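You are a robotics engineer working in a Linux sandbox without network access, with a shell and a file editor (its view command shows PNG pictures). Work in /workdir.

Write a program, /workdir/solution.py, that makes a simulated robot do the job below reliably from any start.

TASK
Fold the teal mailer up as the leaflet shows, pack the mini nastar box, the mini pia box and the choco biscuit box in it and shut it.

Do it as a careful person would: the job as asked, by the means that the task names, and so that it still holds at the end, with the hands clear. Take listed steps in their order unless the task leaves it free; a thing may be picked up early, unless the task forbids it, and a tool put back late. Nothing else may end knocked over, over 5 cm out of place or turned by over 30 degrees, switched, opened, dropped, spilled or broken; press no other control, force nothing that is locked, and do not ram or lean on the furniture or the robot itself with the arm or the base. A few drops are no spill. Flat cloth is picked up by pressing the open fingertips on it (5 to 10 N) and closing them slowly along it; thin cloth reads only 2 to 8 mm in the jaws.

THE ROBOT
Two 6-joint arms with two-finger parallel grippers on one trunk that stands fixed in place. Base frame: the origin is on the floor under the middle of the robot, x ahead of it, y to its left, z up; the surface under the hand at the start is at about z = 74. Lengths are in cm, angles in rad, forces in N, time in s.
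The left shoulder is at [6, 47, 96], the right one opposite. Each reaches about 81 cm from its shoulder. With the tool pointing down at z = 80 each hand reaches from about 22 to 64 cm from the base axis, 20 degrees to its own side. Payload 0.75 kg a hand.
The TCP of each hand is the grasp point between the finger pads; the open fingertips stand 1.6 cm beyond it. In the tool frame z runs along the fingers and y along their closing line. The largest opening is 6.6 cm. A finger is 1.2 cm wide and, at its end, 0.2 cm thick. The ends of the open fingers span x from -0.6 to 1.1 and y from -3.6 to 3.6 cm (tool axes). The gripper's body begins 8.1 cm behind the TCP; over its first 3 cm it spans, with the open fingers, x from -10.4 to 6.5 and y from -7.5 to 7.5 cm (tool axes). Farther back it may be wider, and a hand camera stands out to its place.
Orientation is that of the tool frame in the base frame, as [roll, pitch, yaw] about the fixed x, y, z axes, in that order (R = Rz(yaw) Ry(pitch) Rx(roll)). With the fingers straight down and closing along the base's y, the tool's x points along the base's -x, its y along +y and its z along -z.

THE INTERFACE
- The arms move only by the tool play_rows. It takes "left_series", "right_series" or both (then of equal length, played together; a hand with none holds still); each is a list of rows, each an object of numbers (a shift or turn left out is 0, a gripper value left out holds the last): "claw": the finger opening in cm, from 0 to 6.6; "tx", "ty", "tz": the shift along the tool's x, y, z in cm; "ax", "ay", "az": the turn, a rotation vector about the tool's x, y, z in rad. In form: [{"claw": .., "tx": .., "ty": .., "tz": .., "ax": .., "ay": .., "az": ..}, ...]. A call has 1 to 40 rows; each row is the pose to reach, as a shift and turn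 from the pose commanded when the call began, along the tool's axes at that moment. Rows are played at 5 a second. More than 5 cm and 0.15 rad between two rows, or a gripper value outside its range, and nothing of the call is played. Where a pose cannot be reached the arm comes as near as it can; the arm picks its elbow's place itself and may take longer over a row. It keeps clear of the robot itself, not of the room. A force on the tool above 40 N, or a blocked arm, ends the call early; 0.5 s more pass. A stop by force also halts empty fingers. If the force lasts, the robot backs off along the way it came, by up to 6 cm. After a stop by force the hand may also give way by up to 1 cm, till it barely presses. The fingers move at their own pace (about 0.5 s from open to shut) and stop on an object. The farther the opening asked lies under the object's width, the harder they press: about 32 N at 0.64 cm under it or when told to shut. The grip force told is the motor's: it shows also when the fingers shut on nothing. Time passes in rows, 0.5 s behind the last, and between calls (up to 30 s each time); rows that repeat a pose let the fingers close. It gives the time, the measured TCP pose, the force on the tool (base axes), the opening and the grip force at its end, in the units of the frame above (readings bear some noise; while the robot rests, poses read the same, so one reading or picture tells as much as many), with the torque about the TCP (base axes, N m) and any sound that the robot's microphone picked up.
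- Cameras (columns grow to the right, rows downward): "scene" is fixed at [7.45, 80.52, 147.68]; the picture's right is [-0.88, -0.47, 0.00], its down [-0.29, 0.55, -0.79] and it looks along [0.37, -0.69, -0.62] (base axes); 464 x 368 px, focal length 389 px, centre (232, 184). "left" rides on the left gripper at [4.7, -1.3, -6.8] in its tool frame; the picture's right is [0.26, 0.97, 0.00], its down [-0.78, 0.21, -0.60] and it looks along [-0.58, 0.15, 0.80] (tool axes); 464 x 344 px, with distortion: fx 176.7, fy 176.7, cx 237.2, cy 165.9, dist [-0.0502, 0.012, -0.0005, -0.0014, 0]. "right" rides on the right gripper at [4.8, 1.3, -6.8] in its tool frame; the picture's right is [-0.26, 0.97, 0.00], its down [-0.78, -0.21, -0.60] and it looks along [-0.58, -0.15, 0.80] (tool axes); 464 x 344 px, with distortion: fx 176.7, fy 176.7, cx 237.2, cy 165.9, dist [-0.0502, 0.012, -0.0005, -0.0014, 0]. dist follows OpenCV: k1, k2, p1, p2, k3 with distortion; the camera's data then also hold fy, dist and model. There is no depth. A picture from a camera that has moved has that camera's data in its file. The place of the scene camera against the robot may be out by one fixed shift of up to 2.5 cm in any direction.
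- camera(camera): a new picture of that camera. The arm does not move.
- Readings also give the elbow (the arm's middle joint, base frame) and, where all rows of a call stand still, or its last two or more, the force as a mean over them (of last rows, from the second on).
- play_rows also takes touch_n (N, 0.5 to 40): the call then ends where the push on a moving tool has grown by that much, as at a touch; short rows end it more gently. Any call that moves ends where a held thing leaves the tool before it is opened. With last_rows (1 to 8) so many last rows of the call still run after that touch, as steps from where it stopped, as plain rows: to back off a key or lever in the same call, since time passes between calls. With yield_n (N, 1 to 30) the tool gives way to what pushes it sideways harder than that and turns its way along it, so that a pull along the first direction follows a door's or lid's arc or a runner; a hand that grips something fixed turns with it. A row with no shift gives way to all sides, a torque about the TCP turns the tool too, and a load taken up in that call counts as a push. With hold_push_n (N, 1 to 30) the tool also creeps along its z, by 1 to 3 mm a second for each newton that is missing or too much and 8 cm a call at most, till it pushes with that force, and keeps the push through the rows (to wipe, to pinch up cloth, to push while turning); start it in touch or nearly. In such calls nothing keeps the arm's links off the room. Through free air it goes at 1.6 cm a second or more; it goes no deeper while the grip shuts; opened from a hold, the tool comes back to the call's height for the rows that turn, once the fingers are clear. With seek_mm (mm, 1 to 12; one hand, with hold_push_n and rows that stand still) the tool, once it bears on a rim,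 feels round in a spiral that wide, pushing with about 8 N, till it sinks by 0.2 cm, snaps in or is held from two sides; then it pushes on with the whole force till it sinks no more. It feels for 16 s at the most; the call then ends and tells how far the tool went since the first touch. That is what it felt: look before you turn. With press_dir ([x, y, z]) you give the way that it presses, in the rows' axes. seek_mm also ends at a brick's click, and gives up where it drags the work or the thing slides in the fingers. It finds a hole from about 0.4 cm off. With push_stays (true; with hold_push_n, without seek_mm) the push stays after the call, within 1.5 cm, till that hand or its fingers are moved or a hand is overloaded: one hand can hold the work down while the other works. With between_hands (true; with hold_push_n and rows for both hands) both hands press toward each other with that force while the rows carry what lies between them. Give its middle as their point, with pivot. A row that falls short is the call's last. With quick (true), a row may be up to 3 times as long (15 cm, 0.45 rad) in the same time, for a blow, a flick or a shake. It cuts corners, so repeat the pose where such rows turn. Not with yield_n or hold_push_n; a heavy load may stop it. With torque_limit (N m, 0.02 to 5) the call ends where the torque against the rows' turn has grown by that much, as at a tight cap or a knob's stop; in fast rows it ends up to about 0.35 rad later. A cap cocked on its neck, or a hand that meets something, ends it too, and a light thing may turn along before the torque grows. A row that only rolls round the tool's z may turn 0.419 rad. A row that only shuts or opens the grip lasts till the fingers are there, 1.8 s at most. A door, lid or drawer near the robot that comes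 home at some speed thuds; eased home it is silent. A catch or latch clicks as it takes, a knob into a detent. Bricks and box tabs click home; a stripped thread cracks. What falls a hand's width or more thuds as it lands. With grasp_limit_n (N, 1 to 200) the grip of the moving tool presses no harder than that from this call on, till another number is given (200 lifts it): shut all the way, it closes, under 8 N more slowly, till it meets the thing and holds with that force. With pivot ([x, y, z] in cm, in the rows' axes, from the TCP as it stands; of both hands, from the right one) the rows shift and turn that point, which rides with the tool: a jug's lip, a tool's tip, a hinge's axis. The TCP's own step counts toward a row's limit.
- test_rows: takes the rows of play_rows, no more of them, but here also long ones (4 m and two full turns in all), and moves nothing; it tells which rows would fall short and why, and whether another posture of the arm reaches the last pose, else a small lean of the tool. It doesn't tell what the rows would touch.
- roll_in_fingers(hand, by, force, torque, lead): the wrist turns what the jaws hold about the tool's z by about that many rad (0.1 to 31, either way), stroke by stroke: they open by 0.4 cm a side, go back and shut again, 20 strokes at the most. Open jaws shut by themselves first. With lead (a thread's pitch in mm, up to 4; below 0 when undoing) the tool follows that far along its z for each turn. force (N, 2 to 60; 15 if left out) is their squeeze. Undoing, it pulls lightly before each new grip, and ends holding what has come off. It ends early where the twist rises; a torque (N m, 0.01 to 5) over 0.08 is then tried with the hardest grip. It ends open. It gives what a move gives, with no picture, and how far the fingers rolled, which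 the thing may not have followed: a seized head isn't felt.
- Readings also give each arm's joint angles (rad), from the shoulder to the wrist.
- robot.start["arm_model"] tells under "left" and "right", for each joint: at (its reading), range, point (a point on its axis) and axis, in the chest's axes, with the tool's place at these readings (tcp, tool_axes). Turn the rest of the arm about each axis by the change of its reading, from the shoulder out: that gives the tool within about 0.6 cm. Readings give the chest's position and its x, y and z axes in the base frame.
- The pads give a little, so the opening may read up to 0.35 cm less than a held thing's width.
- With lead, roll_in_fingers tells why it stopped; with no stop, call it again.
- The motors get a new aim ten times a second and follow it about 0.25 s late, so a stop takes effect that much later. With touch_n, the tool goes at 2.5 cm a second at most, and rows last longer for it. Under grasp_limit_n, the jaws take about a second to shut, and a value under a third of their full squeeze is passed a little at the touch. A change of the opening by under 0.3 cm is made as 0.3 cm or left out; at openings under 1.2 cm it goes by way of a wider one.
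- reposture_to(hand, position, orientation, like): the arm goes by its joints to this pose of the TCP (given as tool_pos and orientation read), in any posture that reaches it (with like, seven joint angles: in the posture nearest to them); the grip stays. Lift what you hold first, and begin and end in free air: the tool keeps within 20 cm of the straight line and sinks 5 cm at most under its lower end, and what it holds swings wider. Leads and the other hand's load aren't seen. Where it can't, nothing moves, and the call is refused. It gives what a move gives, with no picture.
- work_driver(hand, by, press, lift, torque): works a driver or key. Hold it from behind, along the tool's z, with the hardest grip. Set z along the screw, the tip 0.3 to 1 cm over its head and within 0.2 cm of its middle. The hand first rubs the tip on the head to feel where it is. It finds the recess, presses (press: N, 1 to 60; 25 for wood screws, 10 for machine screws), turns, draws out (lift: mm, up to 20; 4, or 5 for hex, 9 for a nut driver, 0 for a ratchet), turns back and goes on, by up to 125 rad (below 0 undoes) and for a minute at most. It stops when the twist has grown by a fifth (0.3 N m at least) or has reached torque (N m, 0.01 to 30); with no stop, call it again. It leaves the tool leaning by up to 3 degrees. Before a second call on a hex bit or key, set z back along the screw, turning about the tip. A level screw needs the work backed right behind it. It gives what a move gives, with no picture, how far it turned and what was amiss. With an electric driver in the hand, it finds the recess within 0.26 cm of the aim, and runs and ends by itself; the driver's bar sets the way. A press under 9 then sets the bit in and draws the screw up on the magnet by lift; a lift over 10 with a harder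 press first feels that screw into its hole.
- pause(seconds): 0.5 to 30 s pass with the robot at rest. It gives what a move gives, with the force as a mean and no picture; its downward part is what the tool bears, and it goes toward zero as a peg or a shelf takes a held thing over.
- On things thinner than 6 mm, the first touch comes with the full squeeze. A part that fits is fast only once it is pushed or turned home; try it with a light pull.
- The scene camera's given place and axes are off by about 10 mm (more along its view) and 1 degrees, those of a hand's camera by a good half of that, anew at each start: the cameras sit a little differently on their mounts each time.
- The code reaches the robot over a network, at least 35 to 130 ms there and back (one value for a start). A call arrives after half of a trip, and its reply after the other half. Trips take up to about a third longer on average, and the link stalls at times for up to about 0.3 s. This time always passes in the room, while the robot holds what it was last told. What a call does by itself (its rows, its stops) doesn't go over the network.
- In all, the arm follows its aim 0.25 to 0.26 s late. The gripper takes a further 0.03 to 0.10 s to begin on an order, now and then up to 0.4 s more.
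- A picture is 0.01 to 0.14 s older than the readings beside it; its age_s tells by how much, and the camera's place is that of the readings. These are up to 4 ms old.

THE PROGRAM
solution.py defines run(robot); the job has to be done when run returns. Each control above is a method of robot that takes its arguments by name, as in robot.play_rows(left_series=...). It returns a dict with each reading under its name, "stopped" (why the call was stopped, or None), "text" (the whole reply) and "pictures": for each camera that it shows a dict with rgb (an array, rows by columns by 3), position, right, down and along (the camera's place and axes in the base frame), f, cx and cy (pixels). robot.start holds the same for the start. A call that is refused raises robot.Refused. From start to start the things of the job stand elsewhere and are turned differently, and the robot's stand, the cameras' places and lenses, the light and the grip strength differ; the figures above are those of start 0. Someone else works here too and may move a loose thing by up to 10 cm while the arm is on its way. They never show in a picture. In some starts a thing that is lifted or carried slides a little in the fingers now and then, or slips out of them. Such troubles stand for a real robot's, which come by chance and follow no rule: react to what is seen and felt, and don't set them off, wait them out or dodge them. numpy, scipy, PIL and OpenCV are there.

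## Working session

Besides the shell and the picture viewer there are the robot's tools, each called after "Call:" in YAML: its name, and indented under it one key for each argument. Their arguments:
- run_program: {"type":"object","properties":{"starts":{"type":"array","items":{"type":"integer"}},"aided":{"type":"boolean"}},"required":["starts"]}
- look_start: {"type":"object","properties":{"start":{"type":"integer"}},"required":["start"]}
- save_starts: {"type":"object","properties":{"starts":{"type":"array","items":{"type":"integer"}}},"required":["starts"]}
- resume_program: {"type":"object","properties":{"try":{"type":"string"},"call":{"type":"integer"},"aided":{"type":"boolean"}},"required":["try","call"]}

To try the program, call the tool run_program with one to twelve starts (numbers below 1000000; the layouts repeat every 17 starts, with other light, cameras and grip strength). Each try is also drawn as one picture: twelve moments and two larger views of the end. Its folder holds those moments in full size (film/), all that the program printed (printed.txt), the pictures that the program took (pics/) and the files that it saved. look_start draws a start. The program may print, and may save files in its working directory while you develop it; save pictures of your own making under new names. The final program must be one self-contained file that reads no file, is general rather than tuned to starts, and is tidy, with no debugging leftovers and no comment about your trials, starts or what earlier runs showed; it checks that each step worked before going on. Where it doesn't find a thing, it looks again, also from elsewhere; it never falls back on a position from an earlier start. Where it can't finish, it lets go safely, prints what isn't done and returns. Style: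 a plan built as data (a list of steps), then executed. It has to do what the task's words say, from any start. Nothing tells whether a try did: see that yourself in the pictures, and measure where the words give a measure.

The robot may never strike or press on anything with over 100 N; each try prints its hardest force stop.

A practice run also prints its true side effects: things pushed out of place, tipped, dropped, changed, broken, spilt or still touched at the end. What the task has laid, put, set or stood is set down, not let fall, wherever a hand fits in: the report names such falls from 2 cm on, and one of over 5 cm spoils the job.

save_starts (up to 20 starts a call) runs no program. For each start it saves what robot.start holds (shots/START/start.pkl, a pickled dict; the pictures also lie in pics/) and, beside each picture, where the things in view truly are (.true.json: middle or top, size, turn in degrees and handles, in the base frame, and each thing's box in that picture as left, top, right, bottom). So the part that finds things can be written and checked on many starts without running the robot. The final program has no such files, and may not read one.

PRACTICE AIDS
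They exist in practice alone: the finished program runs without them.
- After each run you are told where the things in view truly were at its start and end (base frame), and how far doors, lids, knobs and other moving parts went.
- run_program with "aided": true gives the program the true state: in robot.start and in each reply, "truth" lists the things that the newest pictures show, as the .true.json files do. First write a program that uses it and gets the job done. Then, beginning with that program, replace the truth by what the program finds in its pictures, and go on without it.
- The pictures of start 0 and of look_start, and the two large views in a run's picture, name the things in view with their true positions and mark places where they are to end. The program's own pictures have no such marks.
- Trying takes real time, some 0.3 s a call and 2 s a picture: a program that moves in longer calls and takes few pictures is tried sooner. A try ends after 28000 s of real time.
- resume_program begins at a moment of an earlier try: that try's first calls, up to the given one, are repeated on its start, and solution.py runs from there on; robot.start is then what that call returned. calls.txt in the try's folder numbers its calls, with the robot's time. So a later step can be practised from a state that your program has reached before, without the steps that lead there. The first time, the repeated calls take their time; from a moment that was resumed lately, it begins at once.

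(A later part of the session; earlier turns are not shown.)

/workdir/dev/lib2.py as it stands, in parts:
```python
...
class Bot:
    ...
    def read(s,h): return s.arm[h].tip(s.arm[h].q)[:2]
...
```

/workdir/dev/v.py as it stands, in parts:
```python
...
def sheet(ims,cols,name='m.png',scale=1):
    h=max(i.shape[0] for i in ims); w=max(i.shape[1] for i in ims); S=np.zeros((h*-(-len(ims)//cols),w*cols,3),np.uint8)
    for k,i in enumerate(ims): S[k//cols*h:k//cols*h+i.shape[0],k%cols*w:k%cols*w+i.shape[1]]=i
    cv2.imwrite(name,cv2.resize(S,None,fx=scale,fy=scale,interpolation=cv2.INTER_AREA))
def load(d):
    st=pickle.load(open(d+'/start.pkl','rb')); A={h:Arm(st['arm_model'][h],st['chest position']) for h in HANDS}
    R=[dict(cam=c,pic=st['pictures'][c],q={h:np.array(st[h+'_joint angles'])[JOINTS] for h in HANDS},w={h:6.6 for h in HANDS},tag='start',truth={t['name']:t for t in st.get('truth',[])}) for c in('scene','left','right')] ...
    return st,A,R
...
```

```bash
cd /workdir; cat src/vision.py; cat dev/dev.py; cat dev/ev.sh dev/lg.sh dev/cn.sh dev/dr.sh; ls runs | tail -8
```

```text
# Seeing. The outline of the folded panels is laid over a picture and drawn to the edges of the teal card in it.
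NAMES = list(PANELS)
HINGED = NAMES[1:]
CELL = 0.5
MAP_X, MAP_Y = np.meshgrid(np.arange(8, 84, CELL), np.arange(-68, 68, CELL), indexing='ij')


def outline_samples(step=0.45):
    """Points along the outline of every panel: panel, place in the blank, outward normal, whether the edge is cut."""
    rows = []
    for index, (name, (parent, _, _, outline)) in enumerate(PANELS.items()):
        corners = np.array(outline, float)
        joined = [np.float32(o) for n, (p, _, _, o) in PANELS.items() if p == name or n == parent]
        for a, b in zip(corners, np.roll(corners, -1, axis=0)):
            length, along = np.linalg.norm(b - a), unit(b - a)
            normal = np.array([along[1], -along[0]])
            normal *= np.sign(normal @ (a - corners.mean(axis=0)))
            for t in np.linspace(0.25, length - 0.25, max(1, int(length / step))):
                point = a + t * along
                cut = all(cv2.pointPolygonTest(o, tuple(point + 0.15 * normal), False) < 0 for o in joined)
                notch = name == 'front' or name.endswith('inner')
                if not (cut and notch and min(abs(point)) < 1.3):
                    rows.append([index, *point, CARD / 2, *normal, 0, cut])
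    rows = np.array(rows)
    return rows[:, 0].astype(int), rows[:, 1:4], rows[:, 4:7], rows[:, 7] > 0


def half_planes(outline):
    corners = np.array(outline, float)
    along = np.roll(corners, -1, axis=0) - corners
    normals = np.c_[along[:, 1], -along[:, 0]] / np.linalg.norm(along, axis=1)[:, None]
    normals *= np.sign(((corners - corners.mean(axis=0)) * normals).sum(axis=1))[:, None]
    return normals, (normals * corners).sum(axis=1)


EDGE_PANEL, EDGE_POINT, EDGE_NORMAL, EDGE_CUT = outline_samples()
BOUNDS = [half_planes(outline) for _, _, _, outline in PANELS.values()]


def lineage(name):
    return [name] + lineage(PANELS[name][0]) if PANELS[name][0] else []


MOVED_BY = np.array([[hinge in lineage(name) for hinge in HINGED] for name in NAMES])


class Shape:
    """The panels of the mailer in the base frame."""

    def __init__(self, box):
        poses = [panel_pose(name, box.angles) for name in NAMES]
        self.R = np.array([box.R @ R for R, _ in poses])
        self.t = box.world([t for _, t in poses])
        self.axes = np.array([R @ PANELS[name][2] for name, R in zip(HINGED, self.R[1:])])
        self.pivots = np.array([R @ [*PANELS[name][1], CARD / 2] for name, R in zip(HINGED, self.R[1:])]) + self.t[1:]

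    def first_hit(self, origin, rays, margin=0.0):
        """For each ray, the multiple of its length at which it meets a panel, and which one that is."""
        hits = np.full((len(NAMES), len(rays)), np.inf)
        for hit, R, t, (normals, limits) in zip(hits, self.R, self.t, BOUNDS):
            start, way = (origin - t) @ R, rays @ R
            depth = (CARD / 2 - start[2]) / np.where(np.abs(way[:, 2]) < 1e-9, 1e-9, way[:, 2])
            inside = ((start[:2] + depth[:, None] * way[:, :2]) @ normals.T < limits + margin).all(axis=1)
            hit[inside & (depth > 0)] = depth[inside & (depth > 0)]
        return hits.min(axis=0), hits.argmin(axis=0)


class View:
    """A picture, and where its camera is believed to have been."""

    def __init__(self, picture, hand=None, arm=None):
        self.f = np.array([picture['f'], picture.get('fy', picture['f'])])
        self.centre = np.array([picture['cx'], picture['cy']])
        self.dist = np.array(picture.get('dist', np.zeros(5)), float)
        self.p = np.array(picture['position'], float)
        self.R = Rotation.from_matrix(np.column_stack([picture[k] for k in ('right', 'down', 'along')])).as_matrix()
        self.hand, self.q = hand, arm and arm.q
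        p, R = arm.chain(arm.q)[:2] if arm else (np.zeros(3), np.eye(3))
        self.mount = R.T @ (self.p - p), R.T @ self.R
        self.rgb = cv2.GaussianBlur(np.float32(picture['rgb']), (0, 0), 0.6)
        red, green, blue = self.rgb.transpose(2, 0, 1)
        self.teal = (green - red) / (green + red + 16)
        self.size = np.array(red.shape[::-1])
        self.dark = self.rgb.max(axis=2) < 80
        self.card = np.float32(np.where(self.teal > 0.2, 1, np.where(self.dark, 0, -1)))

    def project(self, points):
        local = (points - self.p) @ self.R
        x, y = np.moveaxis(local[..., :2] / np.maximum(local[..., 2:], 0.01), -1, 0)
        k1, k2, p1, p2, k3 = self.dist
        r = np.minimum(x * x + y * y, 6)
        gain = 1 + k1 * r + k2 * r ** 2 + k3 * r ** 3
        x, y = x * gain + 2 * p1 * x * y + p2 * (r + 2 * x * x), y * gain + p1 * (r + 2 * y * y) + 2 * p2 * x * y
        return np.stack([x, y], axis=-1) * self.f + self.centre

    def rays(self, pixels):
        matrix = np.array([[self.f[0], 0, self.centre[0]], [0, self.f[1], self.centre[1]], [0, 0, 1]])
        flat = cv2.undistortPoints(np.array(pixels, float).reshape(-1, 1, 2), matrix, self.dist)[:, 0]
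        return np.c_[flat, np.ones(len(flat))] @ self.R.T

    def within(self, pixels, margin=4):
        return ((pixels > margin) & (pixels < self.size - 1 - margin)).all(axis=-1)

    def sample(self, image, pixels):
        return map_coordinates(image, [pixels[..., 1], pixels[..., 0]], order=1, mode='nearest')

    def top_down(self, image, z):
        """The image laid on the map of the table, at the height z; zero where the picture does not reach."""
        points = np.dstack([MAP_X, MAP_Y, np.full(MAP_X.shape, z)])
        pixels = np.float32(self.project(points))
        seen = self.within(pixels, 1) & ((points - self.p) @ self.R[:, 2] > 3)
        return cv2.remap(np.float32(image), pixels[..., 0], pixels[..., 1], cv2.INTER_LINEAR) * seen

    def expected_edges(self, shape):
        """Where the teal ends, against the room or the brown cut edge: samples, points, pixels, normals, thinness."""
        R = shape.R[EDGE_PANEL]
        points = np.einsum('nij,nj->ni', R, EDGE_POINT) + shape.t[EDGE_PANEL]
        out, sight = np.einsum('nij,nj->ni', R, EDGE_NORMAL), self.p - points
        face = R[:, :, 2] * np.sign((R[:, :, 2] * sight).sum(axis=1))[:, None] * CARD / 2
        pixels = self.project(points + face)
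        along = self.project(points + face + 0.05 * np.cross(R[:, :, 2], out)) - pixels
        normals = np.c_[along[:, 1], -along[:, 0]] / (np.linalg.norm(along, axis=1)[:, None] + 1e-9)
        normals *= np.sign(((self.project(points + face + 0.05 * out) - pixels) * normals).sum(axis=1))[:, None]
        band = ((self.project(points - face) - pixels) * normals).sum(axis=1)
        depth, panel = shape.first_hit(self.p, -sight - 0.1 * out)
        seen = (panel == EDGE_PANEL) | ((1 - depth) * np.linalg.norm(sight, axis=1) < 0.2)
        seen &= self.within(pixels) & (-sight @ self.R[:, 2] > 4) & (np.linalg.norm(along, axis=1) > 0.06)
        index = np.flatnonzero(seen)
        if not len(index):
            return index, points[index], pixels[index], normals[index], index > 0
        beyond = pixels[index] + normals[index] * (np.maximum(band[index], 0)[:, None] + 2.5)
        backed = np.isfinite(shape.first_hit(self.p, self.rays(beyond), 0.1)[0])
        wide = np.isfinite(shape.first_hit(self.p, self.rays(pixels[index] - 2.5 * normals[index]), 0.1)[0])
        thin = backed & (band[index] < 3)
        keep = wide & (~backed | EDGE_CUT[index] & (band[index] > 0.7))
        index, thin = index[keep], thin[keep]
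        lift = np.where(thin, 0, np.where(EDGE_CUT[index] | (band[index] < 0), 1, -0.7))
        points = points[index] + lift[:, None] * face[index]
        return index, points, self.project(points), normals[index], thin

    def find_edges(self, pixels, normals, thin, reach):
        """How far along its normal each expected edge truly lies, in pixels; NaN where none is found."""
        steps = np.arange(-np.ceil(reach.max()) - 3, np.ceil(reach.max()) + 3.1, 0.5)
        lines = pixels[:, None] + normals[:, None] * steps[:, None]
        teal, red, green = (self.sample(image, lines) for image in (self.teal, self.rgb[..., 0], self.rgb[..., 1]))
        warm = red - green

        def at(values, shift):
            return values[:, 6 + shift:values.shape[1] - 6 + shift]

        solid = (at(red, 5) > 70) | (at(warm, 4) > 0.12 * at(red, 4) + 2)
        step = (at(warm, 1) - at(warm, -1)) * ((at(teal, -5) > 0.18) & (at(teal, 4) < 0.1) & solid)
        ridge = np.minimum(at(red, 0) - at(red, -5), at(red, 0) - at(red, 5)) * (np.minimum(at(teal, -5), at(teal, 5)) > 0.15)
        ridge = (ridge > 6) * (at(red, 0) - (at(red, -3) + at(red, 3)) / 2)
        score = np.where(thin[:, None], ridge, step)
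        distance = np.abs(steps[6:-6]) / reach[:, None]
        best = (np.minimum(score, 12 + 0.2 * score) * (1.6 - distance) * (distance <= 1)).argmax(axis=1)
        rows, best = np.arange(len(best)), np.clip(best, 2, score.shape[1] - 3)
        best += np.argmax([score[rows, best + k] for k in (-1, 0, 1)], axis=0) - 1
        before, peak, after = (score[rows, best + k] for k in (-1, 0, 1))
        offsets = steps[6:-6][best] + np.clip(0.25 * (before - after) / np.minimum(before - 2 * peak + after, -1e-6), -0.3, 0.3)
        return np.where((peak > 3) & self.within(pixels + normals * offsets[:, None]), offsets, np.nan)

    def gradients(self, points, normals):
        """Pixels that each point moves along its normal for a shift of 1 cm along x, y and z."""
        pixels = self.project(points)
        return np.stack([((self.project(points + 0.01 * e) - pixels) * normals).sum(axis=1) for e in np.eye(3)], axis=1) * 100


def stencil(outlines, yaw, radius):
    """The outlines, turned by yaw, drawn round the middle of a square of map cells."""
    half = int(radius / CELL)
    image = np.zeros((2 * half + 1, 2 * half + 1), np.float32)
    for outline in outlines:
        cells = np.array(outline) @ rot(UP * np.radians(yaw))[:2, :2].T / CELL + half
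        cv2.fillConvexPoly(image, np.int32(16 * cells[:, ::-1]), 1, shift=4)
    return image


def best_place(evidence, outlines, yaws, radius):
    """Where on the map the outlines cover the most evidence: that amount in square cm, x, y and yaw."""
    found = []
    for yaw in yaws:
        score = cv2.filter2D(evidence, -1, stencil(outlines, yaw, radius), borderType=cv2.BORDER_CONSTANT)
        found.append((score.max() * CELL ** 2, MAP_X.flat[score.argmax()], MAP_Y.flat[score.argmax()], yaw))
    return max(found)


BLANK = [outline for _, _, _, outline in PANELS.values()]
"""dev hooks: logging, truth, clearance, checkpoints"""
import pickle,sys,os,numpy as np,cv2
sys.path.insert(0,'/workdir/dev'); import shape
from scipy.spatial import cKDTree
np.set_printoptions(precision=2,suppress=True,linewidth=200)
DEC=0; M=None; JOB=None; DRY=False; LOGF=None; TRUTH={}; REC=[]; SNAP=[]; QUIET=False; IGNORE=()
def log(*a):
    global LOGF
    if LOGF is None: LOGF=open('log.txt','w')
    print(*a,file=LOGF,flush=True)
def start(robot):
    TRUTH.update({t['name']:t for t in robot.start.get('truth',[])})
    if 'arm_model' in robot.start: pickle.dump(robot.start,open('start.pkl','wb')); return robot.start
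    r=dict(robot.pause(seconds=.5)); r['arm_model']=pickle.load(open('/workdir/shots/5/start.pkl','rb'))['arm_model']; return r
def before(rig):
    if DRY: rig.robot.dry(rig)
def loc(p): return JOB.box.local(p) if getattr(JOB,'box',None) else p
def moved(rig,h):
    a=rig.arms[h]; r=rig.reply; R=JOB.box.R if getattr(JOB,'box',None) else np.eye(3)
    f=lambda v:' '.join('%.1f'%x for x in v)
    if not QUIET or r['stopped']: log(f"{r['clock']:.0f} {h[0]} [{f(loc(a.aim.p))}] e",' '.join('%.2f'%x for x in (a.tip(a.q)[0]-a.aim.p)@R),'F',' '.join('%.0f'%x for x in np.array(r.get(h+'_mean force',r[h+'_force']))@R),'w',a.width,'STOP '+str(r['stopped'])[:90] if r['stopped'] else '')
    extra=[l[:260] for l in r['text'].split('\n') if l.strip() and not l.startswith(('left_','right_','chest','clock','left joints','right joints','stops so'))]
    if extra: log('   ',extra)
def panel_points(box):
    out={}
    for n,(_,_,_,o) in M.PANELS.items():
        if n not in _PP:
            o=np.array(o,np.float32); lo,hi=o.min(0),o.max(0)
            G=np.stack(np.meshgrid(np.arange(lo[0],hi[0]+.01,.4),np.arange(lo[1],hi[1]+.01,.4)),-1).reshape(-1,2)
            G=G[[cv2.pointPolygonTest(o,(float(x),float(y)),False)>=0 for x,y in G]]; _PP[n]=np.c_[G,np.full(len(G),.15)]
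        out[n]=box.world(M.folded(n,_PP[n],box.angles))
    return out
_PP={}; CLOUD=[]
NF=2*len(shape.FING)
def check(rig,h,track):
    if not DRY and not os.environ.get('CHECK'): return
    o=rig.arms[M.OTHER[h]]; CO=shape.armcloud(o,o.q_aim,o.aim.claw); a=rig.arms[h]; box=getattr(JOB,'box',None); worst={}
    PP=panel_points(box) if box else {}
    for k in sorted({*range(0,len(track),2),len(track)-1}):
        q,aim=track[k]; C=shape.armcloud(a,q,aim.claw); ang=getattr(aim,'angles',None)
        if box and getattr(JOB,'holding',None): CLOUD.append(box.local(C[::3]))
        if ang: 
            keep=dict(box.angles); box.angles.update(ang); PP=panel_points(box); box.angles=keep
        g={'hands':shape.gap(CO,C)-1,'stand':shape.standgap(C)-.5,'table':C[NF:,2].min()-74,'j5':q[4]*3,'j3':q[2]*2,'j6':(3.05-abs(q[5]))*20}
        T=cKDTree(C[NF:]); Fi=cKDTree(C[:NF][np.tile(shape.FING[:,2]<-3,2)]); TO=cKDTree(CO[np.r_[np.tile(shape.FING[:,2]<-2,2),np.ones(len(CO)-NF,bool)]])
        for n,P in PP.items():
            g['body-'+n]=T.query(P,distance_upper_bound=3)[0].min(); g['fing-'+n]=Fi.query(P,distance_upper_bound=3)[0].min()+.6
            if ang: g['other-'+n]=TO.query(P,distance_upper_bound=3)[0].min()+(.4 if n!='front' else 1)
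        for n,v in g.items():
            if v<worst.get(n,(float(os.environ.get('TH',.55)),))[0]: worst[n]=(v,k)
    if worst: log('   CLOSE',h[0],loc(track[-1][1].p).round(1),len(track),' '.join(f'{n}:{v:.1f}@{k}' for n,(v,k) in worst.items()))
def snap(tag=''):
    if not DRY or not os.environ.get('SNAP'): return
    b=JOB.box; items=[(M.folded(n,np.c_[np.array(o),np.full(len(o),.15)],b.angles),(0,150,150),True) for n,(_,_,_,o) in M.PANELS.items()]
    for h,c in (('left',(200,0,0)),('right',(0,0,200))):
        a=JOB.rig.arms[h]; items.append((b.local(shape.armcloud(a,a.q_aim,a.aim.claw)),c,False))
    cv2.imwrite(f'/tmp/dry/{tag}.png',shape.views(items)[...,::-1])
NAMES={'front':'front wall','back':'back wall','lid':'lid','flap':'tuck flap'}
for _h in ('left','right'):
    NAMES.update({f'{_h} {a}':f'{_h} {b}' for a,b in (('front ear','front ear'),('back ear','back ear'),('wing','lid wing'),('outer','outer wall'),('top','wall top'),('inner','inner wall'))})
def true_angles(tr): return {n:tr['teal mailer '+t]['now'] for n,t in NAMES.items() if 'teal mailer '+t in tr}
def true_pose(tr):
    if 'teal mailer' not in tr: return None
    t=tr['teal mailer']; p=np.array([*t['centre'][:2],t['yaw']],float); A=[np.array([0,0.])];B=[p[:2]]; ang=true_angles(TRUTH)
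    for n,v in NAMES.items():
        if 'teal mailer '+v in tr and (n.endswith('outer') or n in('front','back') or (n.endswith(('top','inner')) and abs(ang.get(n.split()[0]+' outer',9))<1)): A.append(M.PANELS[n][1]);B.append(tr['teal mailer '+v]['pivot'][:2])
    A=np.array(A)@[1,1j];B=np.array(B)@[1,1j]; a=A-A.mean(); z=(B-B.mean())@a.conj()+150*np.exp(1j*np.radians(p[2])); z/=abs(z); c=B.mean()-z*A.mean()
    return np.array([c.real,c.imag,np.degrees(np.angle(z))])
def short(n): return ''.join(w[0] for w in n.split()) if ' ' in n else n
def seen(cam,reply,tag='',show=False):
    global LAST
    LAST=tr={t['name']:t for t in reply.get('truth',[])}; TRUTH.update(tr); rig=JOB.rig
    REC.append(dict(cam=cam,pic=reply['pictures'][cam],q={h:a.q for h,a in rig.arms.items()},w={h:a.width for h,a in rig.arms.items()},truth=tr,tag=tag or sys._getframe(2).f_code.co_name,before=(JOB.belief.state,JOB.belief.P.copy()) if getattr(JOB,'belief',None) else None,earlier=sys._getframe(2).f_locals.get('earlier'),locked=set(getattr(JOB,'locked',())),clock=rig.reply['clock'],box=(JOB.box.pose.copy(),dict(JOB.box.angles)) if getattr(JOB,'box',None) else None))
    if tr and show:
        t=tr.get('teal mailer')
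        log('  peek',cam[0],tag,' '.join(f'{short(n)}={v:.{DEC}f}' for n,v in sorted(true_angles(tr).items()) if abs(v)>.9),true_pose(tr).round(1) if t else '','tilt %d'%t['tilt'] if t and t['tilt'] else '')
    return tr
def peek(cam,tag):
    snap(f'{JOB.rig.reply["clock"]:04.0f}_{tag}')
    if PEEK and not DRY: seen(cam,JOB.robot.camera(camera=cam),tag,True)
def report(job,used=None):
    if DRY: return
    if used is not None: log('   used',''.join('01'[bool(u)] for u in used),job.box.pose,round(job.box.z,2))
    REC[-1]['after']=(job.belief.state,job.belief.P.copy())
    if not LAST: return
    ta=true_angles(LAST); p=true_pose(LAST); g=job.belief.debug; bad={n:v for n,v in ta.items() if abs(v-job.box.angles[n])>3.5 and n not in job.locked}
    log('  see %.2f'%g.get('share',0),g.get('n'),' '.join(f'{short(n)}={v:.0f}' for n,v in job.box.angles.items() if abs(v)>2.5 and n not in job.locked),job.box.pose.round(1),'' if p is None else (job.box.pose-p).round(1),*[f'!{short(n)}={v:.0f}' for n,v in bad.items()])
    if FIX: job.box.angles.update({n:v for n,v in bad.items() if abs(v-job.box.angles[n])>6})
def good(job,name,place):
    t=LAST.get(name); log('   good',name[:9],place,'fill %.2f'%getattr(job.bench,'fill',0),*([t['centre'],t['yaw'],t['tilt']] if t else []))
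PRY=False; RESUME=UNTIL=None; STOP=False; PEEK=False; FIX=False; LAST={}
def skip(job,task):
    global RESUME,STOP
    if STOP: return True
    if RESUME:
        if task!=RESUME[1]: return True
        restore(RESUME[0],RESUME[2] if len(RESUME)>2 else task); RESUME=None
        if DRY: job.robot.dry(job.rig)
    checkpoint(task); STOP=task==UNTIL
def finish(job): checkpoint('end'); save()
def checkpoint(name):
    st={k:v for k,v in JOB.__dict__.items() if k not in('rig','robot')}
    class Pk(pickle.Pickler):
        def reducer_override(s,o): return (_cls,(o.__name__,)) if isinstance(o,type) and getattr(M,o.__name__,None) is o and o.__name__ in('Arm','Aim','Mailer','Belief','Bench') else NotImplemented
    with open(f'cp_{name.replace(" ","_")}.pkl','wb') as f: Pk(f).dump((st,JOB.rig.arms,TRUTH))
    log('==',name,'at',JOB.rig.reply['clock'])
def _cls(n): return getattr(M,n)
def restore(run,name):
    st,JOB.rig.arms,T=pickle.load(open(f'/workdir/runs/{run}/cp_{name.replace(" ","_")}.pkl','rb')); JOB.__dict__.update(st); TRUTH.update(T)
def save(): pickle.dump(REC,open('rec.pkl','wb'))
#!/bin/bash
# ev.sh run start from-pattern [lines] : events
d=$(ls -d /workdir/runs/${1}_start${2}); grep -E -v '^[0-9]+ [lr] \[' $d/log.txt | sed -n "/${3:-.}/,\$p" | sed 's/  */ /g; s/\[ /[/g; s/np.[a-z0-9]*//g' | cut -c1-${5:-130} | head -${4:-80}
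#!/bin/bash
# lg.sh run start t0 t1 : all lines between two clocks
d=$(ls -d /workdir/runs/${1}_start${2}); awk -v a=$3 -v b=${4:-99999} '/^[0-9]+ [lr] /{t=$1} t>=a&&t<=b' $d/log.txt | sed 's/  */ /g; s/\[ /[/g' | cut -c1-${5:-200}
#!/bin/bash
# call numbers of the checkpoints of a run
d=$(ls -d /workdir/runs/* | grep "/${1:-}" | tail -1)
python3 - "$d" <<'P'
import sys,re
d=sys.argv[1]; calls=[]
for l in open(d+'/calls.txt'):
    m=re.match(r'\s*(\d+)\D+?([\d.]+) s',l)
    if m: calls.append((int(m[1]),float(m[2]),l))
out=[]
for l in open(d+'/log.txt'):
    if l.startswith('=='):
        n,t=l[3:].rsplit(' at ',1); c=[k for k,s,_ in calls if abs(s-float(t))<.11]
        if c:
            k=c[0]
            while any(a==k+1 and 'camera' in b for a,_,b in calls): k+=1
            out.append(f'{n}:{k}')
print(d.split('/')[-1],' | '.join(out))
P
#!/bin/bash
cd /workdir; python3 dev/dry.py | grep -v -E '^   (width|good|dwell)' | awk '/^- /{h=$0;next}{if(h!=""){print h;h=""};print}' | awk '{k=$0; gsub(/[-0-9.@ ]/,"",k)} k!=p{print} {p=k}' | cut -c1-150
048_start0
048_start11
048_start5
048_start8
049_start0
049_start11
049_start12
049_start8
```

```bash
cd /workdir; dev/ev.sh 049 11 'roll the right' 90 150
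```

```text
== roll the right side wall over the ears at 803.2
- right pry right inner (23.92, -2) (1, 0) (0, -1) 1 {'right top': 14, 'right inner': 46} 2.2 
 see 0.81 397 front=89 back=89 lid=-39 rfe=95 rbe=93 [37.4 -6.6 -96.4] [0.2 0.4 -0.2]
 see 0.89 390 front=89 back=89 lid=-39 lw=3 rfe=95 rbe=95 [37.4 -6.6 -96.5] [0.2 0.4 -0.4]
 peek r hooked back=89 front=90 lbe=89 lfe=89 li=85 lo=90 lt=94 rfe=94 ri=3 ro=1 rt=3 [37.1 -6.9 -96.2] 
 peek r rolled back=89 front=90 lbe=89 lfe=89 li=85 lo=90 lt=94 rfe=94 ri=4 rt=3 [37.2 -6.8 -95.8] 
 peek r twisted back=89 front=90 lbe=89 lfe=89 li=85 lo=90 lt=94 rfe=94 ri=4 rt=4 [37.2 -6.8 -96. ] 
 peek r pried back=89 front=90 lbe=89 lfe=89 li=85 lo=90 lt=94 rfe=94 ri=42 ro=4 rt=13 [37.4 -6.7 -95. ] 
 see 0.86 394 front=90 back=89 lid=-39 lw=3 rfe=96 rbe=95 ri=27 [37.6 -6.3 -95.4] [0.3 0.4 -0.4] !ri=22
- right raise_side 
 peek r under front=90 lbe=89 lfe=89 li=85 lo=90 lt=94 rbe=94 rfe=94 ri=94 ro=5 rt=16 [37.4 -6.7 -95.3] 
 peek r up back=89 front=90 lbe=89 lfe=89 li=85 lo=90 lt=94 rbe=94 rfe=94 ri=59 [37.4 -6.7 -95.3] 
 see 0.78 387 front=90 back=89 lid=-39 rfe=96 rbe=95 ro=7 ri=27 [37.6 -6.3 -95.5] [0.2 0.4 -0.3] !ri=44
- right raise_side 1
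 peek r under front=90 lbe=89 lfe=89 li=85 lo=90 lt=94 rbe=94 rfe=94 ri=101 ro=3 rt=10 [37.3 -6.7 -95.3] 
 peek r up back=89 front=90 lbe=89 lfe=89 li=85 lo=90 lt=94 rbe=94 rfe=94 ri=61 [37.3 -6.7 -95.3] 
 see 0.87 389 front=89 back=89 lid=-39 lw=3 rfe=96 rbe=94 ri=46 [37.6 -6.3 -95.6] [0.3 0.4 -0.4]
- right raise_side 2
 peek r under front=90 lbe=89 lfe=89 li=85 lo=90 lt=94 rbe=94 rfe=94 ri=103 ro=4 rt=10 [37.3 -6.7 -95.3] 
 peek r up back=89 front=90 lbe=89 lfe=89 li=85 lo=90 lt=94 rbe=94 rfe=94 ri=63 [37.3 -6.7 -95.5] 
 see 0.95 383 front=89 back=89 lid=-39 rfe=96 rbe=94 ri=48 [37.6 -6.3 -95.7] [0.3 0.4 0.1]
- right raise_side 3
 peek r under front=90 lbe=89 lfe=89 li=85 lo=90 lt=94 rbe=94 rfe=94 ri=104 ro=4 rt=10 [37.3 -6.7 -95.8] 
 peek r up back=89 front=90 lbe=89 lfe=89 li=85 lo=90 lt=94 rbe=94 rfe=94 ri=64 [37.3 -6.7 -95.7] 
 see 0.92 384 front=89 back=89 lid=-39 lw=3 rfe=96 rbe=94 rt=3 ri=48 [37.6 -6.4 -95.7] [0.3 0.3 -0. ]
- right raise_side 4
 peek r under front=90 lbe=89 lfe=89 li=85 lo=90 lt=94 rbe=94 rfe=94 ri=101 ro=3 rt=9 [37.3 -6.7 -95.8] 
 peek r up back=89 front=90 lbe=89 lfe=89 li=85 lo=90 lt=94 rbe=94 rfe=94 ri=65 [37.3 -6.7 -95.7] 
 see 0.91 382 front=89 back=89 lid=-39 rfe=96 rbe=95 rt=4 ri=49 [37.6 -6.3 -95.7] [0.3 0.4 0.1]
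- right raise_side 5
 peek r under front=90 lbe=89 lfe=89 li=85 lo=90 lt=94 rbe=94 rfe=94 ri=104 ro=3 rt=9 [37.3 -6.7 -95.8] 
 peek r up back=89 front=90 lbe=89 lfe=89 li=85 lo=90 lt=94 rbe=94 rfe=94 ri=66 [37.3 -6.7 -95.7] 
 see 0.85 383 front=89 back=89 lid=-39 rfe=96 rbe=95 rt=4 ri=50 [37.6 -6.3 -95.8] [0.3 0.4 -0. ]
TROUBLE it did not work in 6 tries
== end at 1013.9
```

```bash
cd /workdir; dev/ev.sh 049 8 'fold the tuck' 50 150; echo; dev/ev.sh 049 12 'fold the tuck' 50 150
```

```text
== fold the tuck flap at 1118.1
- right crease_flap 140 
 see 0.79 339 front=93 back=89 lid=-37 [38.2 -1.3 -85.8] [0.1 0.6 0.1] !front=89
 peek r held back=89 flap=2 front=89 lbe=89 lfe=89 li=85 lo=90 lt=95 lw=1 lid=-39 rt=95 rw=1 [38.1 -1.9 -86. ] 
 peek r over flap=138 front=89 lbe=89 lfe=89 li=84 lo=90 lt=95 lw=1 lid=-36 rt=95 rw=-20 [38.3 -1.8 -84.9] 
 see 0.82 341 front=92 back=89 lid=-39 flap=83 lw=3 rw=-7 [38.4 -1.2 -84.7] [0.1 0.6 0.3]
== fold the right wing in at 1155.0
- right crease_tab wing 158 
 peek r in lbe=90 lfe=90 li=85 lo=90 lt=95 lw=-2 lid=-24 rbe=89 ri=85 ro=90 rt=95 rw=107 [39.2 -1.1 -78.9] tilt 2
 peek r down lbe=90 lfe=89 li=84 lo=90 lt=95 lw=-2 lid=-30 rbe=89 ri=85 ro=90 rt=95 rw=102 [39.5 -0.7 -76.1] tilt 1
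 see 0.83 353 front=88 back=92 lid=-34 flap=82 rw=105 [39.5 0. -76.4] [0. 0.7 -0.2]
== fold the left wing in at 1182.2

== fold the tuck flap at 1054.4
- right crease_flap 140 
 see 0.81 338 front=94 back=89 lid=-37 [37.4 -1.2 -85.6] [-0.3 0.1 -0.5] !front=89
 peek r held back=89 flap=3 front=89 lbe=89 lfe=89 li=85 lo=90 lt=95 lw=1 lid=-40 rw=1 [37.7 -1.3 -85.1] 
 peek r over flap=140 front=89 lbe=89 lfe=89 li=85 lo=90 lt=95 lw=1 lid=-37 rt=95 rw=-24 [37.8 -1.2 -84.1] 
 see 0.72 339 front=93 back=89 lid=-40 flap=83 rw=-7 [37.5 -1.2 -84.9] [-0.3 0. -0.7] !front=89
== fold the right wing in at 1091.0
- right crease_tab wing 158 
 peek r in lbe=90 lfe=90 li=85 lo=90 lt=95 lid=-18 rbe=89 ro=90 rt=95 rw=36 [37.9 -0.9 -83.1] tilt 4
 peek r down lbe=90 lfe=90 li=84 lo=90 lt=95 lid=-21 rbe=89 ri=85 rt=95 rw=35 [37.9 -0.9 -83.1] tilt 3
 see 0.58 356 front=95 back=87 lid=-39 flap=83 rw=94 [37.2 -0.4 -87.9] [-0.2 0.7 -1.7] !front=90 !lid=-23 !rw=17
- right crease_tab wing 158 1
 peek r in lbe=89 lfe=89 li=84 lo=90 lt=95 lid=-34 rbe=89 ri=85 ro=90 rt=95 rw=145 [37.3 -1. -86.2] tilt 3
 peek r down back=90 lbe=89 lfe=89 li=84 lo=90 lt=95 lid=-33 rbe=89 rt=95 rw=167 [37.3 -0.9 -86.2] tilt 3
 see 0.71 351 front=95 back=88 lid=-31 flap=80 rw=91 [37.1 -0.4 -86.5] [-0.2 0.5 -0.2] !front=90
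== fold the left wing in at 1142.8
- left crease_tab wing 158 
 see 0.76 330 front=95 back=88 lid=-31 flap=81 rw=92 [37. -1.2 -86.7] [-0.3 -0.5 -0.5] !rw=98
 see 0.78 329 front=95 back=89 lid=-31 flap=82 rw=97 [37. -1.2 -86.7] [-0.2 -0.5 -0.5] !front=90
 peek l in lbe=89 li=85 lt=95 lw=29 lid=-9 rbe=90 rfe=90 ri=84 ro=90 rt=95 rw=98 [36.9 -1. -84. ] tilt 6
 peek l down lbe=89 li=85 lt=95 lw=22 lid=-14 rbe=89 rfe=89 ri=84 ro=90 rt=95 rw=98 [36.9 -1. -84. ] tilt 5
 see 0.61 313 front=92 back=93 lid=-30 flap=75 lw=26 rw=97 [36.3 -2.3 -81.5] [-0.2 -1.3 0.4] !lid=-22 !flap=82 !lw=12
- None drag 
 see 0.76 342 front=93 back=91 lid=-23 flap=81 lw=12 rw=98 [36.3 -1.4 -82.4] [-0.3 0.1 -0.5]
```

```bash
cd /workdir; dev/lg.sh 049 12 1054 1185 170 | head -70; cat dev/mont.py; cat dev/v.py | head -60
```

```text
1054 r [21.0 -3.0 15.0] e 0.16 -0.18 0.05 F -1 6 -2 w 6.6 
 see 0.78 338 front=93 back=89 lid=-37 [37.4 -1.3 -85.5] [-0.3 0. -0.4]
== fold the tuck flap at 1054.4
- right crease_flap 140 
1058 l [-10.7 -1.2 13.7] e -0.05 -0.04 -0.12 F -4 -3 2 w 4.5 
1059 l [-8.1 -1.2 9.2] e 0.04 0.15 -0.16 F -5 -3 3 w 4.5 
1062 l [-8.1 -1.2 8.2] e 0.24 -0.12 -0.12 F 1 0 17 w 4.5 
 see 0.81 338 front=94 back=89 lid=-37 [37.4 -1.2 -85.6] [-0.3 0.1 -0.5] !front=89
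1066 r [12.7 13.1 17.6] e 0.03 0.01 -0.25 F 2 -8 4 w 4.5 
1068 r [5.7 13.1 17.6] e 0.01 0.01 -0.15 F 2 -5 2 w 4.5 
1070 r [5.7 13.1 17.6] e 0.02 0.18 -0.19 F 1 -0 1 w 0.18 
 peek r held back=89 flap=3 front=89 lbe=89 lfe=89 li=85 lo=90 lt=95 lw=1 lid=-40 rw=1 [37.7 -1.3 -85.1] 
1075 r [5.7 7.5 14.2] e -0.10 -0.04 0.06 F 3 -8 6 w 0.18 
 peek r over flap=140 front=89 lbe=89 lfe=89 li=85 lo=90 lt=95 lw=1 lid=-37 rt=95 rw=-24 [37.8 -1.2 -84.1] 
1085 r [5.7 8.5 17.4] e -0.16 -0.02 -0.17 F -2 1 -4 w 0.18 
1087 r [5.7 8.5 17.4] e -0.18 -0.01 -0.08 F 1 -3 2 w 2.48 
1088 r [15.7 8.5 17.4] e 0.26 0.17 -0.34 F -1 8 -5 w 2.48 
1091 r [21.0 -3.0 15.0] e -0.02 0.06 0.13 F -1 7 -3 w 6.58 
 see 0.72 339 front=93 back=89 lid=-40 flap=83 rw=-7 [37.5 -1.2 -84.9] [-0.3 0. -0.7] !front=89
== fold the right wing in at 1091.0
- right crease_tab wing 158 
1096 r [17.3 10.7 11.3] e -0.09 0.03 -0.00 F 0 -9 3 w 0.0 
1098 r [10.7 9.3 8.5] e 0.11 -0.02 -0.14 F 2 -7 4 w 0.0 
1102 r [4.9 6.7 11.4] e 1.48 1.21 -0.23 F 7 -3 3 w 2.79 
 peek r in lbe=90 lfe=90 li=85 lo=90 lt=95 lid=-18 rbe=89 ro=90 rt=95 rw=36 [37.9 -0.9 -83.1] tilt 4
1104 r [4.8 7.1 10.9] e 0.96 0.79 -0.03 F 5 -5 3 w 1.47 
 peek r down lbe=90 lfe=90 li=84 lo=90 lt=95 lid=-21 rbe=89 ri=85 rt=95 rw=35 [37.9 -0.9 -83.1] tilt 3
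1112 r [8.8 6.6 10.9] e 0.16 0.01 -0.15 F -1 2 1 w 4.3 
1113 r [15.4 8.0 13.7] e 0.12 -0.08 -0.32 F -1 4 -5 w 4.3 
1118 r [21.0 -3.0 15.0] e 0.09 -0.18 -0.01 F -0 6 -3 w 6.6 
 see 0.58 356 front=95 back=87 lid=-39 flap=83 rw=94 [37.2 -0.4 -87.9] [-0.2 0.7 -1.7] !front=90 !lid=-23 !rw=17
- right crease_tab wing 158 1
1122 r [18.1 9.7 12.8] e 0.03 0.14 0.09 F 0 -7 3 w 1.08 
1124 r [11.4 8.3 10.0] e -0.18 -0.12 -0.22 F 1 -6 4 w 1.08 
1128 r [4.9 5.9 11.6] e -0.14 -0.33 -0.51 F 2 -6 3 w 2.82 
 peek r in lbe=89 lfe=89 li=84 lo=90 lt=95 lid=-34 rbe=89 ri=85 ro=90 rt=95 rw=145 [37.3 -1. -86.2] tilt 3
1129 r [4.7 6.5 11.3] e 0.03 -0.21 -0.32 F 3 -7 4 w 1.35 
 peek r down back=90 lbe=89 lfe=89 li=84 lo=90 lt=95 lid=-33 rbe=89 rt=95 rw=167 [37.3 -0.9 -86.2] tilt 3
1137 r [8.5 5.8 11.1] e 0.08 -0.07 -0.15 F -2 3 -2 w 4.3 
1139 r [15.1 7.3 13.9] e 0.05 -0.09 -0.23 F -3 7 -5 w 4.3 
1143 r [21.0 -3.0 15.0] e -0.06 -0.13 -0.01 F -1 7 -3 w 6.6 
 see 0.71 351 front=95 back=88 lid=-31 flap=80 rw=91 [37.1 -0.4 -86.5] [-0.2 0.5 -0.2] !front=90
== fold the left wing in at 1142.8
- left crease_tab wing 158 
1145 l [-7.2 -1.1 8.2] e 0.27 -0.21 -0.15 F -0 -3 -1 w 4.5 
1147 l [-9.8 -1.2 12.7] e 0.04 -0.06 0.22 F 4 3 -5 w 4.5 
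1150 l [-21.0 -3.0 15.0] e 0.07 -0.05 0.27 F 4 4 -3 w 6.6 
 see 0.76 330 front=95 back=88 lid=-31 flap=81 rw=92 [37. -1.2 -86.7] [-0.3 -0.5 -0.5] !rw=98
1153 r [10.7 -1.2 13.7] e 0.09 0.15 -0.04 F 3 -4 2 w 4.5 
1155 r [8.1 -1.2 9.2] e -0.15 0.05 -0.08 F 3 -5 4 w 4.5 
1158 r [8.1 -1.2 8.2] e -0.13 -0.04 -0.14 F -1 -0 16 w 4.5 
 see 0.78 329 front=95 back=89 lid=-31 flap=82 rw=97 [37. -1.2 -86.7] [-0.2 -0.5 -0.5] !front=90
1162 l [-17.6 10.3 12.1] e -0.04 -0.24 -0.20 F -1 -7 3 w 0.0 
1164 l [-10.9 8.9 9.3] e 0.12 -0.01 -0.24 F -3 -6 4 w 0.0 
1168 l [-4.9 6.2 11.5] e -0.56 0.92 -0.17 F -5 -3 4 w 2.86 
 peek l in lbe=89 li=85 lt=95 lw=29 lid=-9 rbe=90 rfe=90 ri=84 ro=90 rt=95 rw=98 [36.9 -1. -84. ] tilt 6
1169 l [-4.8 6.7 11.2] e -0.41 0.66 -0.11 F -5 -5 3 w 1.54 
 peek l down lbe=89 li=85 lt=95 lw=22 lid=-14 rbe=89 rfe=89 ri=84 ro=90 rt=95 rw=98 [36.9 -1. -84. ] tilt 5
1177 l [-8.7 6.1 11.0] e 0.03 0.13 0.09 F 1 2 1 w 4.3 
1179 l [-15.3 7.5 13.8] e -0.09 0.22 -0.32 F 3 7 -4 w 4.3 
1183 l [-21.0 -3.0 15.0] e 0.03 -0.01 0.10 F 2 6 -2 w 6.6 
 see 0.61 313 front=92 back=93 lid=-30 flap=75 lw=26 rw=97 [36.3 -2.3 -81.5] [-0.2 -1.3 0.4] !lid=-22 !flap=82 !lw=12
- None drag 
import sys
from PIL import Image
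out=sys.argv[1]; cols=int(sys.argv[2]); sc=float(sys.argv[3]); fs=sys.argv[4:]
ims=[Image.open(f).convert('RGB') for f in fs]
ims=[i.resize((int(i.width*sc),int(i.height*sc)),Image.LANCZOS) for i in ims]
w=max(i.width for i in ims);h=max(i.height for i in ims)
W=Image.new('RGB',(w*cols,h*((len(ims)+cols-1)//cols)))
for k,i in enumerate(ims): W.paste(i,((k%cols)*w,(k//cols)*h))
W.save(out)
import sys,pickle,glob,os,time,numpy as np
os.chdir('/workdir'); sys.path[:0]=['/workdir','/workdir/dev']; import dev,shape
exec(''.join(open(f'src/{n}.py').read() for n in ('core','model','vision','track','bench')))
import types; dev.M=types.SimpleNamespace(**globals())
def arms(s):
    st=pickle.load(open(f'shots/{s}/start.pkl','rb')); A={h:Arm(st['arm_model'][h],st['chest position']) for h in HANDS}
    return st,A
def recs(*ns):
    out=[]
    for n in ns:
        for i,r in enumerate(pickle.load(open(glob.glob(f'runs/{n:03d}_*')[0]+'/rec.pkl','rb'))): r['id']=f'{n}.{i}'; out.append(r)
    return out
def truebox(r):
    dev.TRUTH.update(r['truth']); p=dev.true_pose(r['truth'])
    if p is None: return None
    b=Mailer(*p); b.angles.update(r['box'][1]); b.angles.update(dev.true_angles(r['truth'])); return b
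def overlay(pic,view,box,sc=2,reach=3,text=''):
    im=cv2.resize(pic['rgb'],None,fx=sc,fy=sc,interpolation=cv2.INTER_CUBIC)[...,::-1].copy()
    idx,P,px,n,thin=view.expected_edges(Shape(box))
    if len(idx):
        e=view.find_edges(px,n,thin,np.full(len(idx),reach))
        for (x,y),t,k in zip(px,thin,e): cv2.circle(im,(int((x+.5)*sc),int((y+.5)*sc)),1,(0,0,255) if np.isnan(k) else (0,255,255) if t else (255,0,0),-1)
    cv2.putText(im,text,(4,16),0,.55,(0,0,0),3); cv2.putText(im,text,(4,16),0,.55,(255,255,255),1); return im
def sheet(ims,cols,name='m.png',scale=1):
    h=max(i.shape[0] for i in ims); w=max(i.shape[1] for i in ims); S=np.zeros((h*-(-len(ims)//cols),w*cols,3),np.uint8)
    for k,i in enumerate(ims): S[k//cols*h:k//cols*h+i.shape[0],k%cols*w:k%cols*w+i.shape[1]]=i
    cv2.imwrite(name,cv2.resize(S,None,fx=scale,fy=scale,interpolation=cv2.INTER_AREA))
def load(d):
    st=pickle.load(open(d+'/start.pkl','rb')); A={h:Arm(st['arm_model'][h],st['chest position']) for h in HANDS}
    R=[dict(cam=c,pic=st['pictures'][c],q={h:np.array(st[h+'_joint angles'])[JOINTS] for h in HANDS},w={h:6.6 for h in HANDS},tag='start',truth={t['name']:t for t in st.get('truth',[])}) for c in('scene','left','right')]+pickle.load(open(d+'/rec.pkl','rb'))
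    return st,A,R
def mkview(r,A):
    h=r['cam']
    if h=='scene': return View(r['pic'])
    A[h].q=r['q'][h]; return View(r['pic'],h,A[h])
def calibrated(d):
    st,A,R=load(d); R=[r for r in R if r['tag'] in('start','first','survey','last')]; V=[mkview(r,A) for r in R]
    _,x,y,yaw=best_place(sum(v.top_down(v.card,TABLE) for v in V[:3]),BLANK,range(-180,180,4),32)
    B=Belief(A,Mailer(x,y,yaw))
    for v in V:
        x,P,share=B.fit(v)
        if P is not None and share>.3: B.adopt(x); B.P=P
    for v in V: B.place(v)
    T={}
    for r in R: T.update(r['truth'])
    return A,B,V,T
def from_start(s):
    st,A=arms(s); V=[]
    for c in('scene','left','right'): V.append(mkview(dict(cam=c,pic=st['pictures'][c],q={h:np.array(st[h+'_joint angles'])[JOINTS] for h in HANDS}),A))
    _,x,y,yaw=best_place(sum(v.top_down(v.card,TABLE) for v in V[:3]),BLANK,range(-180,180,4),32); B=Belief(A,Mailer(x,y,yaw))
    for v in V:
        x,P,share=B.fit(v)
        if P is not None and share>.3: B.adopt(x); B.P=P
    for v in V: B.place(v)
    return A,B,V
def mapim(N,V,z,sc=1.5):
    ok=[v.top_down(~N.sort(v)['robot'],z) for v in V]; rgb=np.dstack([sum(v.top_down(v.rgb[...,c],z)*k for v,k in zip(V,ok))/np.maximum(sum(ok),.01) for c in (2,1,0)])
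    rgb[N.blocked]=rgb[N.blocked]*.6+[0,0,100]; rgb[(MAP_X%10==0)|(MAP_Y%10==0)]*=.75; rgb[(MAP_X==50)|(MAP_Y==0)]=255; return rgb
def up(rgb,sc=1.5): return cv2.resize(np.uint8(rgb.clip(0,255))[::-1,::-1],None,fx=sc,fy=sc)
```

```bash
cd /workdir; cat > /tmp/a.py <<'P'
exec(open('dev/v.py').read())
ims=[]
for d in ('049_start12','049_start8'):
    R=pickle.load(open(f'runs/{d}/rec.pkl','rb'))
    for i,r in enumerate(R):
        if r['clock']>(1085 if '12' in d[4:] else 1150) and r['tag'] in('in','down','inspect'):
            im=r['pic']['rgb'][...,::-1].copy(); cv2.putText(im,f"{d[9:]} {r['clock']:.0f} {r['cam']} {r['tag']}",(4,20),0,.7,(0,0,255),2); ims.append(im)
print(len(ims)); sheet(ims[:16],4,scale=.7)
P
python3 /tmp/a.py
```

```text
Traceback (most recent call last):
  File "/tmp/a.py", line 4, in <module>
    R=pickle.load(open(f'runs/{d}/rec.pkl','rb'))
                  ~~~~^^^^^^^^^^^^^^^^^^^^^^^^^^
FileNotFoundError: [Errno 2] No such file or directory: 'runs/049_start12/rec.pkl'
```

View /workdir/m.png

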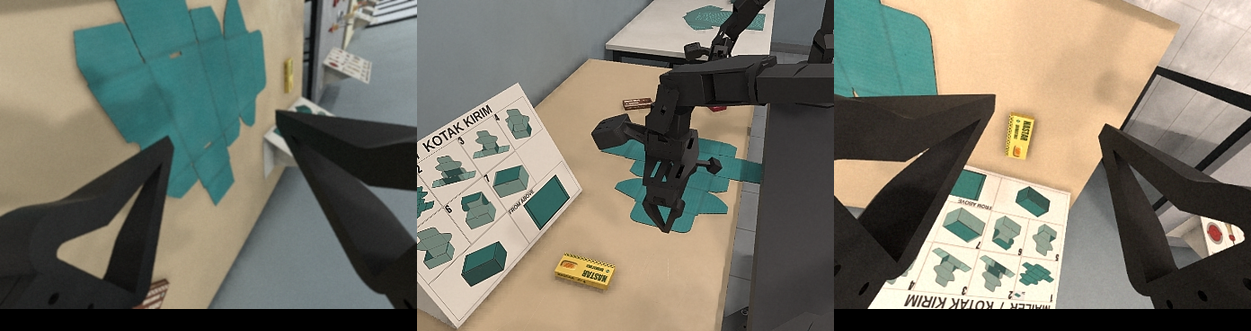

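```bash
cd /workdir; ls runs/049_start12/pics | grep png | tail -16 | tr '\n' ' '; echo; ls runs/049_start8/pics | grep png | tail -6| tr '\n' ' '; python3 dev/mont.py m.png 4 0.7 $(ls runs/049_start12/pics/*.png | tail -13 | head -12) $(ls runs/049_start8/pics/*.png | tail -4)
```

```text
564_right.png 568_right.png 571_right.png 576_right.png 580_right.png 584_right.png 588_right.png 592_right.png 595_right.png 599_right.png 603_left.png 607_left.png 612_left.png 615_left.png 619_left.png 623_right.png 
569_right.png 573_right.png 578_right.png 582_right.png 585_right.png 589_right.png 
```

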